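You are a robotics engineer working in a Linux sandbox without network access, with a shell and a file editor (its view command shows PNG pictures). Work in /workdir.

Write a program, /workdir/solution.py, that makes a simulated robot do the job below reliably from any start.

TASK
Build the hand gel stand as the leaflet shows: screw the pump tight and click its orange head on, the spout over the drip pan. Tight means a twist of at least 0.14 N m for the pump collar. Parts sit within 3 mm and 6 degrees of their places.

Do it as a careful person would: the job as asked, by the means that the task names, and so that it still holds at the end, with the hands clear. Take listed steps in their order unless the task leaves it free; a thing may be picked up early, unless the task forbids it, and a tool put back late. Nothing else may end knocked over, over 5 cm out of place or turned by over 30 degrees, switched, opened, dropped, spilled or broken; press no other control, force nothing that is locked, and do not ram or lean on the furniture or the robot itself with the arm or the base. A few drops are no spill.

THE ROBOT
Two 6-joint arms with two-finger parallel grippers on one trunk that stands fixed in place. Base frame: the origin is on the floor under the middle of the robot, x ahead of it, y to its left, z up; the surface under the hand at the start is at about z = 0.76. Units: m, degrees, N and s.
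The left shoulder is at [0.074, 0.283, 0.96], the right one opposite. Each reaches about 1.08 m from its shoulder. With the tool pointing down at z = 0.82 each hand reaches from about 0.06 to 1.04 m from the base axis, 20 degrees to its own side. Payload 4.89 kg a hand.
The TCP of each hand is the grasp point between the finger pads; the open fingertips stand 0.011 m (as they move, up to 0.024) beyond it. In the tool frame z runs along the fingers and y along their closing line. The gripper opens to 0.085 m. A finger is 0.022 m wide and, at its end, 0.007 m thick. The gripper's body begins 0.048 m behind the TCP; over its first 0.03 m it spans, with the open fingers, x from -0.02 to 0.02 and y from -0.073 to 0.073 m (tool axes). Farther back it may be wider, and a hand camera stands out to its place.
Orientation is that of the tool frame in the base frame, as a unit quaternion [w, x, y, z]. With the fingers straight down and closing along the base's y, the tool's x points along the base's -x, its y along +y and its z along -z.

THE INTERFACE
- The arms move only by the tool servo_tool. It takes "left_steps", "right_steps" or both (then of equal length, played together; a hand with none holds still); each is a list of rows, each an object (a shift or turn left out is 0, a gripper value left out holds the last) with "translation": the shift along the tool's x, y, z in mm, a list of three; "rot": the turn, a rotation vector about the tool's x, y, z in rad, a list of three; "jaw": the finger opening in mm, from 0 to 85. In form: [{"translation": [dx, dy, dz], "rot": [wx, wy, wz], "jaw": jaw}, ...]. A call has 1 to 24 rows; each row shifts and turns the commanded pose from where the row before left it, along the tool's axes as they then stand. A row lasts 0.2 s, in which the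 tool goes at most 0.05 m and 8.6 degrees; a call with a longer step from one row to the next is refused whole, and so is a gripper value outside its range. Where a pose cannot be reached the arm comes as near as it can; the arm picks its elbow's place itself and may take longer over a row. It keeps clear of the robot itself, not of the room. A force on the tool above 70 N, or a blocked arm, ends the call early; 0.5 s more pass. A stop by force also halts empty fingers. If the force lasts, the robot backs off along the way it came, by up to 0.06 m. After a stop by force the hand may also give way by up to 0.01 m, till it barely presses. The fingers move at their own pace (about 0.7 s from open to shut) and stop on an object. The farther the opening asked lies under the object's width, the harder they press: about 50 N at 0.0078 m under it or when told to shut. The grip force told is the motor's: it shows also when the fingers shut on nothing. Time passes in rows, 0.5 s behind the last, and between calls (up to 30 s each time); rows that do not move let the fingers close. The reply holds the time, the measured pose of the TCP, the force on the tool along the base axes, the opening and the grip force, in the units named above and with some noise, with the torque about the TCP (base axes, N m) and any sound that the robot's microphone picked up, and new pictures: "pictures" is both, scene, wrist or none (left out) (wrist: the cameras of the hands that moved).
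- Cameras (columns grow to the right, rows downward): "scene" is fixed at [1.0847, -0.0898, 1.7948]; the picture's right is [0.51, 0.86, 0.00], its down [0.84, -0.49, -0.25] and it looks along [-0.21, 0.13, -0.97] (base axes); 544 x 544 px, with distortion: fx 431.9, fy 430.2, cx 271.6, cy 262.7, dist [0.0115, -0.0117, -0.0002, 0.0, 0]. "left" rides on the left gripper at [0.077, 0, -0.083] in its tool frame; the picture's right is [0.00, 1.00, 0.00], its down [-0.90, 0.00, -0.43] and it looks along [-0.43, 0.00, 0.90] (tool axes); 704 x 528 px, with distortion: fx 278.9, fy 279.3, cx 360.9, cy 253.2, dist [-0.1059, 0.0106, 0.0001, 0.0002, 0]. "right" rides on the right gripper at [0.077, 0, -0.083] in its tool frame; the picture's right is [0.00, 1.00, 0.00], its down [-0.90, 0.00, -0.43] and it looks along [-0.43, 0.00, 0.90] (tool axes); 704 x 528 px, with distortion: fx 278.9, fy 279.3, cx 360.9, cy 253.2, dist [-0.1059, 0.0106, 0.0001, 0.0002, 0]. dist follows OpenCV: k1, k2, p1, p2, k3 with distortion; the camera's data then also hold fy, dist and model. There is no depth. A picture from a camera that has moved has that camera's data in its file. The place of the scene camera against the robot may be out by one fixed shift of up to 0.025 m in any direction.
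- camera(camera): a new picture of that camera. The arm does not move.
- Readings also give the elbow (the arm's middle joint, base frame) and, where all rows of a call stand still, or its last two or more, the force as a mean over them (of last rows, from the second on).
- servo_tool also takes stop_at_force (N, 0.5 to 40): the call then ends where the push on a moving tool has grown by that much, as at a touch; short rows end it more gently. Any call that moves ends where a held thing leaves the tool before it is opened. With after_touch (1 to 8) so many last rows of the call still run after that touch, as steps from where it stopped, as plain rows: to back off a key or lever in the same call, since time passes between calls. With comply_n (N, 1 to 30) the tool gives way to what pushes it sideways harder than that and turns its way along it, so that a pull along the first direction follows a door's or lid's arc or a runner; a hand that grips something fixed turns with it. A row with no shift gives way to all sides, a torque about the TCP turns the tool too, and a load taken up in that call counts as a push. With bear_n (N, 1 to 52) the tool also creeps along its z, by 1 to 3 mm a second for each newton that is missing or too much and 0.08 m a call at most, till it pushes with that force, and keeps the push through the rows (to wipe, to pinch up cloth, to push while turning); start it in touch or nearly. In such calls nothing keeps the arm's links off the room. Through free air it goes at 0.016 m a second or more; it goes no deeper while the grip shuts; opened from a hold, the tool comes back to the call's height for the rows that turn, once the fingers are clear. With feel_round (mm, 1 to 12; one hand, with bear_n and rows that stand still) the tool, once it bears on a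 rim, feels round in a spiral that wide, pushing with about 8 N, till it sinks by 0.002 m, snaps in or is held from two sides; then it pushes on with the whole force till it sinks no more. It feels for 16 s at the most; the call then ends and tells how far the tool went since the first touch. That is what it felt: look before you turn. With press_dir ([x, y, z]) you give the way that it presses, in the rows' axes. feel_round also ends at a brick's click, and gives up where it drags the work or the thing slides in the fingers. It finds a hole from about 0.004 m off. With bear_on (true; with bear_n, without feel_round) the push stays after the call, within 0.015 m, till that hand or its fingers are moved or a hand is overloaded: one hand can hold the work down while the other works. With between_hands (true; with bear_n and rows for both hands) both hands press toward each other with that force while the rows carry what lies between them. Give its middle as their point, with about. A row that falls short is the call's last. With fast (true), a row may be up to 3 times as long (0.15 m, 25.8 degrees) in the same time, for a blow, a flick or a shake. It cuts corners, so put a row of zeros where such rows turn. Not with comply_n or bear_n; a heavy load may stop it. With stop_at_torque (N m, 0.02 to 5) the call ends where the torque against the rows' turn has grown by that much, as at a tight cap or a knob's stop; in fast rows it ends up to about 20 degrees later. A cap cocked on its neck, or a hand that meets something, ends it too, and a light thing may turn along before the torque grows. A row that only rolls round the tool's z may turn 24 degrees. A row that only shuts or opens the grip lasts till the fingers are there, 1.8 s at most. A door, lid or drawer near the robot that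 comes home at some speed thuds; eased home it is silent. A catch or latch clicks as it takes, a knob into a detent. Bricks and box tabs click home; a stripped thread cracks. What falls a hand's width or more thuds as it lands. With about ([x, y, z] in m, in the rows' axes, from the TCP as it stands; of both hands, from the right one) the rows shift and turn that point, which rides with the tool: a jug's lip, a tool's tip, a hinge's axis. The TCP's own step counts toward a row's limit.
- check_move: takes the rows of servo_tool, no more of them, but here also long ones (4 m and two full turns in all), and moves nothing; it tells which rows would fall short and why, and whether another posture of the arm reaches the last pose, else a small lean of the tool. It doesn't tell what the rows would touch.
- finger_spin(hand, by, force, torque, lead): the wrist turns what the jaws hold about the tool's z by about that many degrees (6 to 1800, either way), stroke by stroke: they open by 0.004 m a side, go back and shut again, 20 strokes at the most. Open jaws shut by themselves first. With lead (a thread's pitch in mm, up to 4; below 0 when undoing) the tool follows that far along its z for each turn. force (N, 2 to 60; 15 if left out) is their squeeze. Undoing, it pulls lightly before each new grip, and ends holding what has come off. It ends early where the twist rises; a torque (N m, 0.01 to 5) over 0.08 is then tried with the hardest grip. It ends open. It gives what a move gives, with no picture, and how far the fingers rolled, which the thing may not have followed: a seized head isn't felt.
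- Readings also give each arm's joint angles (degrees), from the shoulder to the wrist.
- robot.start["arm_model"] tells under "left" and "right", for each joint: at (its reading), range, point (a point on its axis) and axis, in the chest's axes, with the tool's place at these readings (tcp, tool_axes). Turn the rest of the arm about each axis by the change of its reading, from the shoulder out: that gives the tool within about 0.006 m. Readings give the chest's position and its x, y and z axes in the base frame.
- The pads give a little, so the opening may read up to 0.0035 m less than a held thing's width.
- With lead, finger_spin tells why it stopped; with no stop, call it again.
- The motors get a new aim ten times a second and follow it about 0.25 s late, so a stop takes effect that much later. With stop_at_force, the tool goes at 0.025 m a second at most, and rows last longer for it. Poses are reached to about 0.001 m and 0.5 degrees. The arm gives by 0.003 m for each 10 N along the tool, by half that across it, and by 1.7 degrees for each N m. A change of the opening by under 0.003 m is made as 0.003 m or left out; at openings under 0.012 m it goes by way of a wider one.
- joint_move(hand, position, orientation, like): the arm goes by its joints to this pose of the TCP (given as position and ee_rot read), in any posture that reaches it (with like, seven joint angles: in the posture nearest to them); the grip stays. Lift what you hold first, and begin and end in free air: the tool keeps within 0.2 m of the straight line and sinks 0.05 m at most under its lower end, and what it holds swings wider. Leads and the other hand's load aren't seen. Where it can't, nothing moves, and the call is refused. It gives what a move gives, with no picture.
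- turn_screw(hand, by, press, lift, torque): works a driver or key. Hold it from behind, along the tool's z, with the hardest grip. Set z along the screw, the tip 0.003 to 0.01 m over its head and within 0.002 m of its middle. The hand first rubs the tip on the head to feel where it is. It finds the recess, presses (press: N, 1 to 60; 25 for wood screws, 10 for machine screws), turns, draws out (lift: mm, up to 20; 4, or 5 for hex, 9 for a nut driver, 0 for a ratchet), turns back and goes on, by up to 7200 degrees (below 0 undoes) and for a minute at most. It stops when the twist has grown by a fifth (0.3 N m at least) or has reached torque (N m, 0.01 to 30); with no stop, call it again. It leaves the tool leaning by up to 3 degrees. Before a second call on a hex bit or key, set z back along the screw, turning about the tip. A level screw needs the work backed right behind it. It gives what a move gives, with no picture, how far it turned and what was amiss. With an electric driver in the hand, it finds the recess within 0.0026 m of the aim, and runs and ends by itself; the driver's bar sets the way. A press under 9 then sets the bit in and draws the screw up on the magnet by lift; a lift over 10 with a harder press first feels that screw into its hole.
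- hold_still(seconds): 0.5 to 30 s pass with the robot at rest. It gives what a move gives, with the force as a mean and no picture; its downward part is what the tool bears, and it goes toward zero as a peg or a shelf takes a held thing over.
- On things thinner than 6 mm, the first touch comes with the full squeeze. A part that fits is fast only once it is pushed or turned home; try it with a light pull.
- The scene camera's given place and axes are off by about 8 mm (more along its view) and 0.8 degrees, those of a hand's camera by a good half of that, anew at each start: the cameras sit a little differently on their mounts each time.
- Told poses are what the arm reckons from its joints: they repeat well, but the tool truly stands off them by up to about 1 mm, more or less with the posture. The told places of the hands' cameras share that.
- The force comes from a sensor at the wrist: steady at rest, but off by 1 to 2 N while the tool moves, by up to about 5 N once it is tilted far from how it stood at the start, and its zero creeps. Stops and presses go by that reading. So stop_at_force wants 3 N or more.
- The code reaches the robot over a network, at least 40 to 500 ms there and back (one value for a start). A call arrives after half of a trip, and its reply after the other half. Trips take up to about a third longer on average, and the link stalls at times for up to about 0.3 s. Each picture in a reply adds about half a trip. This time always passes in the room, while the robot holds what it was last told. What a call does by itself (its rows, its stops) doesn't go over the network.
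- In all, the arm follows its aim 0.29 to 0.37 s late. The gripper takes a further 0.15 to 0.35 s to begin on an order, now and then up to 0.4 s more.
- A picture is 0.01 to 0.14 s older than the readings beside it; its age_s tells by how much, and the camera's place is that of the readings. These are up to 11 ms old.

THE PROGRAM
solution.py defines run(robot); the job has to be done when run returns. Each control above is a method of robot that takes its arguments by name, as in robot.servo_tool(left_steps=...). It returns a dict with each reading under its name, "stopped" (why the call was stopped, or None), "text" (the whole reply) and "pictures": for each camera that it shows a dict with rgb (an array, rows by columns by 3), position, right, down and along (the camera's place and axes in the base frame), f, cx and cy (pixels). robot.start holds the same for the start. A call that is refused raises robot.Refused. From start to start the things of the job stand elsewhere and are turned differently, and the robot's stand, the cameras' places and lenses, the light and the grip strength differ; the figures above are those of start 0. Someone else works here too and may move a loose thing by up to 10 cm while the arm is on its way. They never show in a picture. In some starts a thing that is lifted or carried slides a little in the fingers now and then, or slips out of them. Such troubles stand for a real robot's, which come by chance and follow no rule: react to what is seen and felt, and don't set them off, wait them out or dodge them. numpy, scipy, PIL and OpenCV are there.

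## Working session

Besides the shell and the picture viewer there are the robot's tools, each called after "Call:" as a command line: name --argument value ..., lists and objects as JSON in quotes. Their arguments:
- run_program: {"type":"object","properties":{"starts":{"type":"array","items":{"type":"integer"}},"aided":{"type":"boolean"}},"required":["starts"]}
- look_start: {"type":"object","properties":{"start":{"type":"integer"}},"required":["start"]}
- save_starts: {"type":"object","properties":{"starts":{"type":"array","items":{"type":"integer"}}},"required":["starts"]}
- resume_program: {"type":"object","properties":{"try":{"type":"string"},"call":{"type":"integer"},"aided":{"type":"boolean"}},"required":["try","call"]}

Start 0 reads:
clock: 0.0
left_position: [0.6978, 0.353, 1.034]
left_ee_rot: [0.0, 0.0, 1.0, 0.0]
left_wrist_force: [0.0, 0.0, 0.0]
left_ft_torque: [0.0, 0.0, 0.0]
left_finger_gap: 0.0853
left_finger_force: 0.1
left_joint angles: [-6.1, 19.8, 0.0, 82.5, 102.4, 90.0, -6.0]
left_elbow: [0.204, 0.4277, 1.3599]
right_position: [0.6334, -0.2629, 1.1189]
right_ee_rot: [0.0, 0.0, 1.0, 0.0]
right_wrist_force: [0.0, 0.0, 0.0]
right_ft_torque: [0.0, 0.0, 0.0]
right_finger_gap: 0.0853
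right_finger_force: 0.0
right_joint angles: [2.3, 11.9, 0.0, 80.3, 92.2, 90.0, 2.3]
right_elbow: [0.1469, -0.4102, 1.3759]
chest position: [-0.0002, -0.0001, 0.9601]
chest axes: [[1.0, 0.0, 0.0], [0.0, 1.0, 0.0], [0.0, 0.0, 1.0]]
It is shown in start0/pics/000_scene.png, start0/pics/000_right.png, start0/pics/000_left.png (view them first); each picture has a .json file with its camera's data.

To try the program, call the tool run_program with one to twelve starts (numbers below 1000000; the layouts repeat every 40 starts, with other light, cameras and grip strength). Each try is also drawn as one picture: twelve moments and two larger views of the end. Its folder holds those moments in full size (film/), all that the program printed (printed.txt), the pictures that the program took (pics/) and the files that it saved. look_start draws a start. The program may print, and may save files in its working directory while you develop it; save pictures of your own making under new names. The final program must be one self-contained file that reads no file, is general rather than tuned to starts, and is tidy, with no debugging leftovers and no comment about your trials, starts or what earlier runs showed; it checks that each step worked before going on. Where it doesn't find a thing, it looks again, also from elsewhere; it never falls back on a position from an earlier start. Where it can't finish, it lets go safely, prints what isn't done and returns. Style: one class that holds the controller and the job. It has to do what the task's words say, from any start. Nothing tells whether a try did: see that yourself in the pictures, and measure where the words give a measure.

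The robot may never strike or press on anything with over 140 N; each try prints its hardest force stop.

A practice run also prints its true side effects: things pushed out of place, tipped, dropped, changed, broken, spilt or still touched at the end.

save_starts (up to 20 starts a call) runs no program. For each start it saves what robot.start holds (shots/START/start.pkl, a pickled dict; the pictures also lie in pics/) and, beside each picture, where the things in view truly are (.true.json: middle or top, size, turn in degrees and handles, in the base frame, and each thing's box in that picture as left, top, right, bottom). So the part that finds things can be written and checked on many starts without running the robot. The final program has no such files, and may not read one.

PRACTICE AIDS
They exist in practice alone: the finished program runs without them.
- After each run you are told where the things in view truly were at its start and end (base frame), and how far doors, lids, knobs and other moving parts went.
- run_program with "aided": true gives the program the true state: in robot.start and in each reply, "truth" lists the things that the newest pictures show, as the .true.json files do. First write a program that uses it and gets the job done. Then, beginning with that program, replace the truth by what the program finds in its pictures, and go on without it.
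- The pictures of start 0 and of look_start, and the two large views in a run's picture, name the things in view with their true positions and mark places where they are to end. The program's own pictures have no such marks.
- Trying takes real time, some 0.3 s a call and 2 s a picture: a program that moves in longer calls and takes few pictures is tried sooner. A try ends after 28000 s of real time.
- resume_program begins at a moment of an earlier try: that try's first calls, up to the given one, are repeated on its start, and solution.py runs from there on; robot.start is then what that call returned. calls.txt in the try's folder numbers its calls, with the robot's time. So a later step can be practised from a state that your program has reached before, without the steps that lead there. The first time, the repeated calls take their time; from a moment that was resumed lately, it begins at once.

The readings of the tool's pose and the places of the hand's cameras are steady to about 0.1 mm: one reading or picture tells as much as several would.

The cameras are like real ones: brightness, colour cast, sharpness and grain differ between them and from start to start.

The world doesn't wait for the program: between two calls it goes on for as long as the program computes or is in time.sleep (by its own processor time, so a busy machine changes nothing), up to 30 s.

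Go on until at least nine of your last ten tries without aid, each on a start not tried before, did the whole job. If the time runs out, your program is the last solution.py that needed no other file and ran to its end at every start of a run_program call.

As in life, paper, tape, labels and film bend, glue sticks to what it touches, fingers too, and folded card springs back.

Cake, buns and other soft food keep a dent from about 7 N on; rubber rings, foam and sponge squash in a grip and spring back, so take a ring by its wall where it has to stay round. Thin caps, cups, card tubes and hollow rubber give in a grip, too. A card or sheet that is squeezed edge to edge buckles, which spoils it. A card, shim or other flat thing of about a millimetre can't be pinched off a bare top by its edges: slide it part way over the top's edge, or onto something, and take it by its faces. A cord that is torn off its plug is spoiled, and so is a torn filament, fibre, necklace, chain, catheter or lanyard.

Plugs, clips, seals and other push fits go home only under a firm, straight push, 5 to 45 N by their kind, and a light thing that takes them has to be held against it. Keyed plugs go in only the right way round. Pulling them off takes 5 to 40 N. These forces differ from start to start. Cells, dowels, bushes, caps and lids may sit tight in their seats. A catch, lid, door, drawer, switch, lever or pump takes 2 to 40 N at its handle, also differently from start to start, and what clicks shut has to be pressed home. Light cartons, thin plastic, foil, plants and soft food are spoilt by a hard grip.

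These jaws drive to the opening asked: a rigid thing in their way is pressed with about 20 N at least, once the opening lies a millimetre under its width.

```bash
cd /workdir; ls -laR . | head -50; cat start0/pics/*.json; nproc; free -g; python3 -c "import cv2, scipy, numpy; print(cv2.__version__, scipy.__version__, numpy.__version__)"
```

```text
.:
total 16
drwxr-xr-x  4 agent agent 4096 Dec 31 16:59 .
drwxr-xr-x 22 root  root  4096 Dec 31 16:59 ..
drwxr-xr-x  2 agent agent 4096 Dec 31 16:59 pics
drwxr-xr-x  3 agent agent 4096 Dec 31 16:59 start0

./pics:
total 8
drwxr-xr-x 2 agent agent 4096 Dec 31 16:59 .
drwxr-xr-x 4 agent agent 4096 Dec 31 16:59 ..

./start0:
total 12
drwxr-xr-x 3 agent agent 4096 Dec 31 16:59 .
drwxr-xr-x 4 agent agent 4096 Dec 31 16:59 ..
drwxr-xr-x 2 agent agent 4096 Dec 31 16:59 pics

./start0/pics:
total 1512
drwxr-xr-x 2 agent agent   4096 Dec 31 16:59 .
drwxr-xr-x 3 agent agent   4096 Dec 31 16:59 ..
-rw-r--r-- 1 agent agent    274 Jan  1  1970 000_left.json
-rw-r--r-- 1 agent agent 508275 Jan  1  1970 000_left.png
-rw-r--r-- 1 agent agent    275 Jan  1  1970 000_right.json
-rw-r--r-- 1 agent agent 534692 Jan  1  1970 000_right.png
-rw-r--r-- 1 agent agent    273 Jan  1  1970 000_scene.json
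-rw-r--r-- 1 agent agent 475485 Jan  1  1970 000_scene.png
{"position": [0.6208, 0.3527, 1.1166], "right": [-0.0022, 1.0, -0.0001], "down": [0.9027, 0.0021, 0.4302], "along": [0.4302, 0.0009, -0.9027], "f": 278.9, "cx": 360.9, "cy": 253.2, "fy": 279.3, "dist": [-0.1059, 0.0106, 0.0001, 0.0002, 0], "model": "radial", "age_s": 0.033}{"position": [0.5572, -0.2634, 1.2015], "right": [-0.0021, 1.0, -0.0002], "down": [0.9032, 0.0019, 0.4291], "along": [0.4291, 0.0007, -0.9032], "f": 278.9, "cx": 360.9, "cy": 253.2, "fy": 279.3, "dist": [-0.1059, 0.0106, 0.0001, 0.0002, 0], "model": "radial", "age_s": 0.044}{"position": [1.0847, -0.0898, 1.7948], "right": [0.5062, 0.8624, 0.0], "down": [0.8355, -0.4903, -0.2481], "along": [-0.214, 0.1256, -0.9687], "f": 431.9, "cx": 271.6, "cy": 262.7, "fy": 430.2, "dist": [0.0115, -0.0117, -0.0002, 0.0, 0], "model": "radial", "age_s": 0.115}2
               total        used        free      shared  buff/cache   available
Mem:               3           0           3           0           0           3
Swap:              0           0           0
4.12.0 1.16.1 2.3.5
```

View /workdir/start0/pics/000_scene.png

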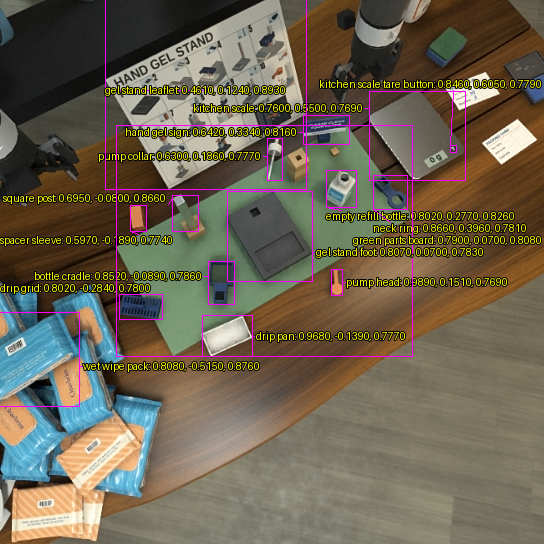

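View /workdir/start0/pics/000_right.png

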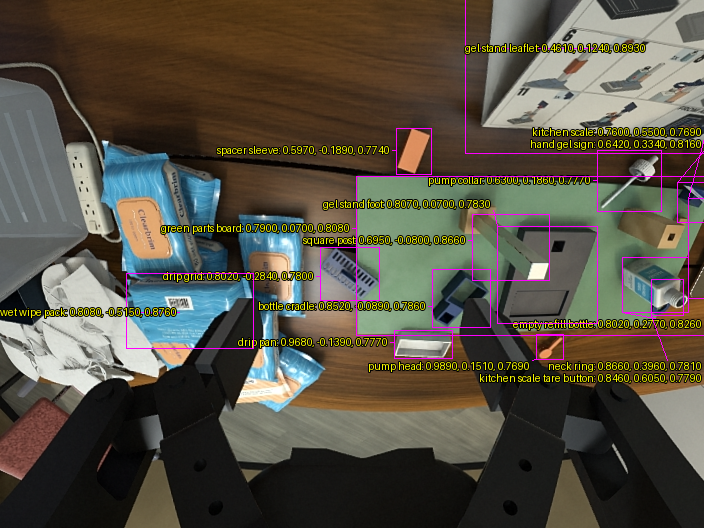

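View /workdir/start0/pics/000_left.png

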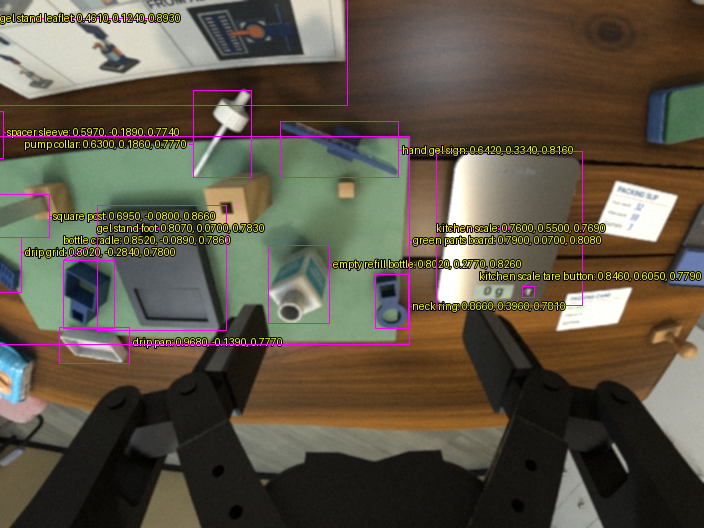

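Call:
save_starts --starts '[0,1,2,3,4,5,6,7,8,9,10,11,12,13,14,15,16,17,18,19]'

```text
shots/0: start.pkl, pics/000_scene.true.json, pics/000_right.true.json, pics/000_left.true.json
shots/1: start.pkl, pics/000_scene.true.json, pics/000_right.true.json, pics/000_left.true.json
shots/2: start.pkl, pics/000_scene.true.json, pics/000_right.true.json, pics/000_left.true.json
shots/3: start.pkl, pics/000_scene.true.json, pics/000_right.true.json, pics/000_left.true.json
shots/4: start.pkl, pics/000_scene.true.json, pics/000_right.true.json, pics/000_left.true.json
shots/5: start.pkl, pics/000_scene.true.json, pics/000_right.true.json, pics/000_left.true.json
shots/6: start.pkl, pics/000_scene.true.json, pics/000_right.true.json, pics/000_left.true.json
shots/7: start.pkl, pics/000_scene.true.json, pics/000_right.true.json, pics/000_left.true.json
shots/8: start.pkl, pics/000_scene.true.json, pics/000_right.true.json, pics/000_left.true.json
shots/9: start.pkl, pics/000_scene.true.json, pics/000_right.true.json, pics/000_left.true.json
shots/10: start.pkl, pics/000_scene.true.json, pics/000_right.true.json, pics/000_left.true.json
shots/11: start.pkl, pics/000_scene.true.json, pics/000_right.true.json, pics/000_left.true.json
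shots/12: start.pkl, pics/000_scene.true.json, pics/000_right.true.json, pics/000_left.true.json
shots/13: start.pkl, pics/000_scene.true.json, pics/000_right.true.json, pics/000_left.true.json
shots/14: start.pkl, pics/000_scene.true.json, pics/000_right.true.json, pics/000_left.true.json
shots/15: start.pkl, pics/000_scene.true.json, pics/000_right.true.json, pics/000_left.true.json
shots/16: start.pkl, pics/000_scene.true.json, pics/000_right.true.json, pics/000_left.true.json
shots/17: start.pkl, pics/000_scene.true.json, pics/000_right.true.json, pics/000_left.true.json
shots/18: start.pkl, pics/000_scene.true.json, pics/000_right.true.json, pics/000_left.true.json
shots/19: start.pkl, pics/000_scene.true.json, pics/000_right.true.json, pics/000_left.true.json
```

Call:
save_starts --starts '[20,21,22,23,24,25,26,27,28,29,30,31,32,33,34,35,36,37,38,39]'

```text
shots/20: start.pkl, pics/000_scene.true.json, pics/000_right.true.json, pics/000_left.true.json
shots/21: start.pkl, pics/000_scene.true.json, pics/000_right.true.json, pics/000_left.true.json
shots/22: start.pkl, pics/000_scene.true.json, pics/000_right.true.json, pics/000_left.true.json
shots/23: start.pkl, pics/000_scene.true.json, pics/000_right.true.json, pics/000_left.true.json
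shots/24: start.pkl, pics/000_scene.true.json, pics/000_right.true.json, pics/000_left.true.json
shots/25: start.pkl, pics/000_scene.true.json, pics/000_right.true.json, pics/000_left.true.json
shots/26: start.pkl, pics/000_scene.true.json, pics/000_right.true.json, pics/000_left.true.json
shots/27: start.pkl, pics/000_scene.true.json, pics/000_right.true.json, pics/000_left.true.json
shots/28: start.pkl, pics/000_scene.true.json, pics/000_right.true.json, pics/000_left.true.json
shots/29: start.pkl, pics/000_scene.true.json, pics/000_right.true.json, pics/000_left.true.json
shots/30: start.pkl, pics/000_scene.true.json, pics/000_right.true.json, pics/000_left.true.json
shots/31: start.pkl, pics/000_scene.true.json, pics/000_right.true.json, pics/000_left.true.json
shots/32: start.pkl, pics/000_scene.true.json, pics/000_right.true.json, pics/000_left.true.json
shots/33: start.pkl, pics/000_scene.true.json, pics/000_right.true.json, pics/000_left.true.json
shots/34: start.pkl, pics/000_scene.true.json, pics/000_right.true.json, pics/000_left.true.json
shots/35: start.pkl, pics/000_scene.true.json, pics/000_right.true.json, pics/000_left.true.json
shots/36: start.pkl, pics/000_scene.true.json, pics/000_right.true.json, pics/000_left.true.json
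shots/37: start.pkl, pics/000_scene.true.json, pics/000_right.true.json, pics/000_left.true.json
shots/38: start.pkl, pics/000_scene.true.json, pics/000_right.true.json, pics/000_left.true.json
shots/39: start.pkl, pics/000_scene.true.json, pics/000_right.true.json, pics/000_left.true.json
```

```bash
cd /workdir; ls shots/0 shots/0/pics; cat shots/0/pics/000_scene.true.json; python3 -c "
import pickle
d=pickle.load(open('shots/0/start.pkl','rb'))
for k,v in d.items():
    if k=='pictures':
        for c,p in v.items(): print(c,{kk:(vv if kk!='rgb' else vv.shape) for kk,vv in p.items()})
    else: print(k,repr(v))
"
```

```text
shots/0:
pics
start.pkl

shots/0/pics:
000_left.json
000_left.png
000_left.true.json
000_right.json
000_right.png
000_right.true.json
000_scene.json
000_scene.png
000_scene.true.json
{"time_s": 0.0, "things": [{"name": "drip pan", "centre": [0.968, -0.139, 0.777], "size": [0.104, 0.056, 0.021], "yaw": -96.0, "tilt": 12, "foot_top_z": [0.76, 0.794], "box": [202, 315, 252, 356]}, {"name": "drip grid", "centre": [0.802, -0.284, 0.78], "size": [0.096, 0.048, 0.029], "yaw": -129.0, "tilt": 7, "foot_top_z": [0.76, 0.8], "box": [119, 294, 162, 319]}, {"name": "square post", "centre": [0.695, -0.08, 0.866], "size": [0.02, 0.02, 0.19], "yaw": 90.0, "tilt": 0, "foot_top_z": [0.771, 0.961], "box": [172, 195, 198, 231]}, {"name": "bottle cradle", "centre": [0.852, -0.089, 0.786], "size": [0.056, 0.099, 0.03], "yaw": -122.0, "tilt": 0, "foot_top_z": [0.771, 0.801], "box": [208, 261, 234, 304]}, {"name": "spacer sleeve", "centre": [0.597, -0.189, 0.774], "size": [0.028, 0.028, 0.056], "yaw": -108.0, "tilt": 90, "foot_top_z": [0.76, 0.788], "box": [130, 205, 146, 231]}, {"name": "empty refill bottle", "centre": [0.802, 0.277, 0.826], "size": [0.048, 0.048, 0.111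], "yaw": -63.0, "tilt": 0, "foot_top_z": [0.771, 0.882], "box": [326, 170, 356, 207]}, {"name": "neck ring", "centre": [0.866, 0.396, 0.781], "size": [0.048, 0.095, 0.02], "yaw": 100.0, "tilt": 0, "foot_top_z": [0.771, 0.791], "box": [373, 175, 407, 209]}, {"name": "hand gel sign", "centre": [0.642, 0.334, 0.816], "size": [0.11, 0.03, 0.09], "yaw": -113.0, "tilt": 0, "foot_top_z": [0.771, 0.86], "box": [303, 115, 349, 144]}, {"name": "pump collar", "centre": [0.63, 0.186, 0.777], "size": [0.034, 0.034, 0.121], "yaw": -42.0, "tilt": 90, "foot_top_z": [0.76, 0.794], "box": [267, 138, 282, 180]}, {"name": "pump head", "centre": [0.989, 0.151, 0.769], "size": [0.029, 0.064, 0.019], "yaw": -119.0, "tilt": 0, "foot_top_z": [0.76, 0.779], "box": [331, 269, 342, 295]}, {"name": "kitchen scale", "centre": [0.76, 0.55, 0.769], "size": [0.17, 0.22, 0.018], "yaw": 90.0, "tilt": 0, "foot_top_z": [0.76, 0.778], "box": [369, 91, 465, 180]}, {"name": "gel stand leaflet", "centre": [0.461, 0.124, 0.893], "size": [0.42, 0.193, 0.265], "yaw": 91.0, "tilt": 0, "foot_top_z": [0.76, 1.025], "box": [105, -6, 306, 189]}, {"name": "green parts board", "centre": [0.79, 0.07, 0.808], "size": [0.68, 0.31, 0.097], "yaw": 90.0, "tilt": 0, "foot_top_z": [0.76, 0.857], "box": [116, 125, 412, 356]}, {"name": "kitchen scale tare button", "centre": [0.846, 0.605, 0.779], "handles": [[0.846, 0.605, 0.781]], "moves": "slides", "axis": [0.0, 0.0, -1.0], "now": -0.0, "shut_open": [0.0, 0.002], "box": [450, 145, 456, 152]}, {"name": "wet wipe pack", "centre": [0.808, -0.515, 0.876], "size": [0.192, 0.1, 0.05], "yaw": 93.0, "tilt": 175, "foot_top_z": [0.846, 0.907], "box": [-13, 312, 79, 406]}, {"name": "gel stand foot", "centre": [0.807, 0.07, 0.783], "size": [0.136, 0.186, 0.024], "yaw": 90.0, "tilt": 0, "foot_top_z":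 [0.771, 0.795], "box": [227, 191, 312, 281]}]}stopped None
text 'clock: 0.0\nleft_position: [0.6978, 0.353, 1.034]\nleft_ee_rot: [0.0, 0.0, 1.0, 0.0]\nleft_wrist_force: [0.0, 0.0, 0.0]\nleft_ft_torque: [0.0, 0.0, 0.0]\nleft_finger_gap: 0.0853\nleft_finger_force: 0.1\nleft_joint angles: [-6.1, 19.8, 0.0, 82.5, 102.4, 90.0, -6.0]\nleft_elbow: [0.204, 0.4277, 1.3599]\nright_position: [0.6334, -0.2629, 1.1189]\nright_ee_rot: [0.0, 0.0, 1.0, 0.0]\nright_wrist_force: [0.0, 0.0, 0.0]\nright_ft_torque: [0.0, 0.0, 0.0]\nright_finger_gap: 0.0853\nright_finger_force: 0.0\nright_joint angles: [2.3, 11.9, 0.0, 80.3, 92.2, 90.0, 2.3]\nright_elbow: [0.1469, -0.4102, 1.3759]\nchest position: [-0.0002, -0.0001, 0.9601]\nchest axes: [[1.0, 0.0, 0.0], [0.0, 1.0, 0.0], [0.0, 0.0, 1.0]]'
clock 0.0
left_position [0.6978, 0.353, 1.034]
left_ee_rot [0.0, 0.0, 1.0, 0.0]
left_wrist_force [0.0, 0.0, 0.0]
left_ft_torque [0.0, 0.0, 0.0]
left_finger_gap 0.0853
left_finger_force 0.1
left_joint angles [-6.1, 19.8, 0.0, 82.5, 102.4, 90.0, -6.0]
left_elbow [0.204, 0.4277, 1.3599]
right_position [0.6334, -0.2629, 1.1189]
right_ee_rot [0.0, 0.0, 1.0, 0.0]
right_wrist_force [0.0, 0.0, 0.0]
right_ft_torque [0.0, 0.0, 0.0]
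right_finger_gap 0.0853
right_finger_force 0.0
right_joint angles [2.3, 11.9, 0.0, 80.3, 92.2, 90.0, 2.3]
right_elbow [0.1469, -0.4102, 1.3759]
chest position [-0.0002, -0.0001, 0.9601]
chest axes [[1.0, 0.0, 0.0], [0.0, 1.0, 0.0], [0.0, 0.0, 1.0]]
scene {'position': array([ 1.0847, -0.0898,  1.7948]), 'right': array([0.5062, 0.8624, 0.    ]), 'down': array([ 0.8355, -0.4903, -0.2481]), 'along': array([-0.214 ,  0.1256, -0.9687]), 'f': 431.9, 'cx': 271.6, 'cy': 262.7, 'fy': 430.2, 'dist': array([ 0.0115, -0.0117, -0.0002,  0.    ,  0.    ]), 'model': 'radial', 'age_s': 0.115, 'rgb': (544, 544, 3)}
right {'position': array([ 0.5572, -0.2634,  1.2015]), 'right': array([-2.1e-03,  1.0e+00, -2.0e-04]), 'down': array([0.9032, 0.0019, 0.4291]), 'along': array([ 4.291e-01,  7.000e-04, -9.032e-01]), 'f': 278.9, 'cx': 360.9, 'cy': 253.2, 'fy': 279.3, 'dist': array([-1.059e-01,  1.060e-02,  1.000e-04,  2.000e-04,  0.000e+00]), 'model': 'radial', 'age_s': 0.044, 'rgb': (528, 704, 3)}
left {'position': array([0.6208, 0.3527, 1.1166]), 'right': array([-2.2e-03,  1.0e+00, -1.0e-04]), 'down': array([0.9027, 0.0021, 0.4302]), 'along': array([ 4.302e-01,  9.000e-04, -9.027e-01]), 'f': 278.9, 'cx': 360.9, 'cy': 253.2, 'fy': 279.3, 'dist': array([-1.059e-01,  1.060e-02,  1.000e-04,  2.000e-04,  0.000e+00]), 'model': 'radial', 'age_s': 0.033, 'rgb': (528, 704, 3)}
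arm_model {'left': {'at': [-6.07, 19.82, 0.0, 82.52, 102.38, 90.0, -6.03], 'range': [[-170.0, 170.0], [-95.0, 112.0], [0.0, 0.0], [2.0, 164.0], [-66.0, 273.0], [-170.0, 170.0], [-175.0, 175.0]], 'point': [[0.06, 0.42, 0.0], [0.0746, 0.2828, 0.0], [0.0746, 0.2828, 0.0], [0.204, 0.4283, 0.3998], [0.5848, 0.4688, 0.3161], [0.5983, 0.3425, 0.3161], [0.6978, 0.3531, 0.2161]], 'axis': [[0.0, 0.0, -1.0], [-0.1057, 0.9944, 0.0], [0.0, 0.0, 0.0], [-0.1057, 0.9944, 0.0], [0.1057, -0.9944, 0.0], [0.9944, 0.1057, 0.0008], [-0.0008, 0.0, 1.0]], 'slides': [False, False, False, False, False, False, False], 'tcp': [0.6979, 0.3531, 0.0741], 'tool_axes': [[-1.0, -0.0006, -0.0008], [-0.0006, 1.0, 0.0], [0.0008, 0.0, -1.0]]}, 'right': {'at': [2.27, 11.88, 0.0, 80.32, 92.2, 89.99, 2.26], 'range': [[-170.0, 170.0], [-95.0, 112.0], [0.0, 0.0], [2.0, 164.0], [-66.0, 273.0], [-170.0, 170.0], [-175.0, 175.0]], 'point': [[0.06, -0.42, 0.0], [0.0545, -0.2821, 0.0], [0.0545, -0.2821, 0.0], [0.1472, -0.4095, 0.4159], [0.5386, -0.394, 0.4008], [0.5335, -0.2671, 0.4008], [0.6334, -0.2631, 0.3008]], 'axis': [[0.0, 0.0, 1.0], [-0.0397, 0.9992, 0.0], [0.0, 0.0, 0.0], [-0.0397, 0.9992, 0.0], [0.0397, -0.9992, 0.0], [-0.9992, -0.0397, 0.0001], [-0.0001, 0.0001, -1.0]], 'slides': [False, False, False, False, False, False, False], 'tcp': [0.6334, -0.2631, 0.1588], 'tool_axes': [[-1.0, -0.0003, 0.0001], [-0.0003, 1.0, 0.0001], [-0.0001, 0.0001, -1.0]]}}
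```

```bash
cd /workdir; mkdir -p tmp; cat > tmp/mont.py <<'E'
import sys,cv2,numpy as np
def mont(files,out,cols=2,scale=1.0,crop=None):
    ims=[]
    for f in files:
        im=cv2.imread(f)
        if crop: im=im[crop[1]:crop[3],crop[0]:crop[2]]
        im=cv2.resize(im,None,fx=scale,fy=scale,interpolation=cv2.INTER_CUBIC if scale>1 else cv2.INTER_AREA)
        cv2.putText(im,'/'.join(f.split('/')[-3:]).replace('pics/','').replace('.png',''),(3,14),cv2.FONT_HERSHEY_SIMPLEX,0.45,(0,255,255),1)
        ims.append(im)
    h=max(i.shape[0] for i in ims);w=max(i.shape[1] for i in ims)
    rows=(len(ims)+cols-1)//cols
    M=np.zeros((rows*h,cols*w,3),np.uint8)
    for k,i in enumerate(ims): M[k//cols*h:k//cols*h+i.shape[0],k%cols*w:k%cols*w+i.shape[1]]=i
    cv2.imwrite(out,M)
if __name__=='__main__':
    import argparse
    p=argparse.ArgumentParser();p.add_argument('files',nargs='+');p.add_argument('-o',default='/workdir/tmp/m.png');p.add_argument('-c',type=int,default=2);p.add_argument('-s',type=float,default=1);p.add_argument('--crop',type=int,nargs=4)
    a=p.parse_args();mont(a.files,a.o,a.c,a.s,a.crop)
E
python3 tmp/mont.py shots/{0,1,2,3,4,5}/pics/000_scene.png -c 3 -o tmp/m1.png;  python3 tmp/mont.py shots/0/pics/000_scene.png -c 1 -s 4 --crop 90 0 430 370 -o tmp/m2.png
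```

```text
(no output)
```

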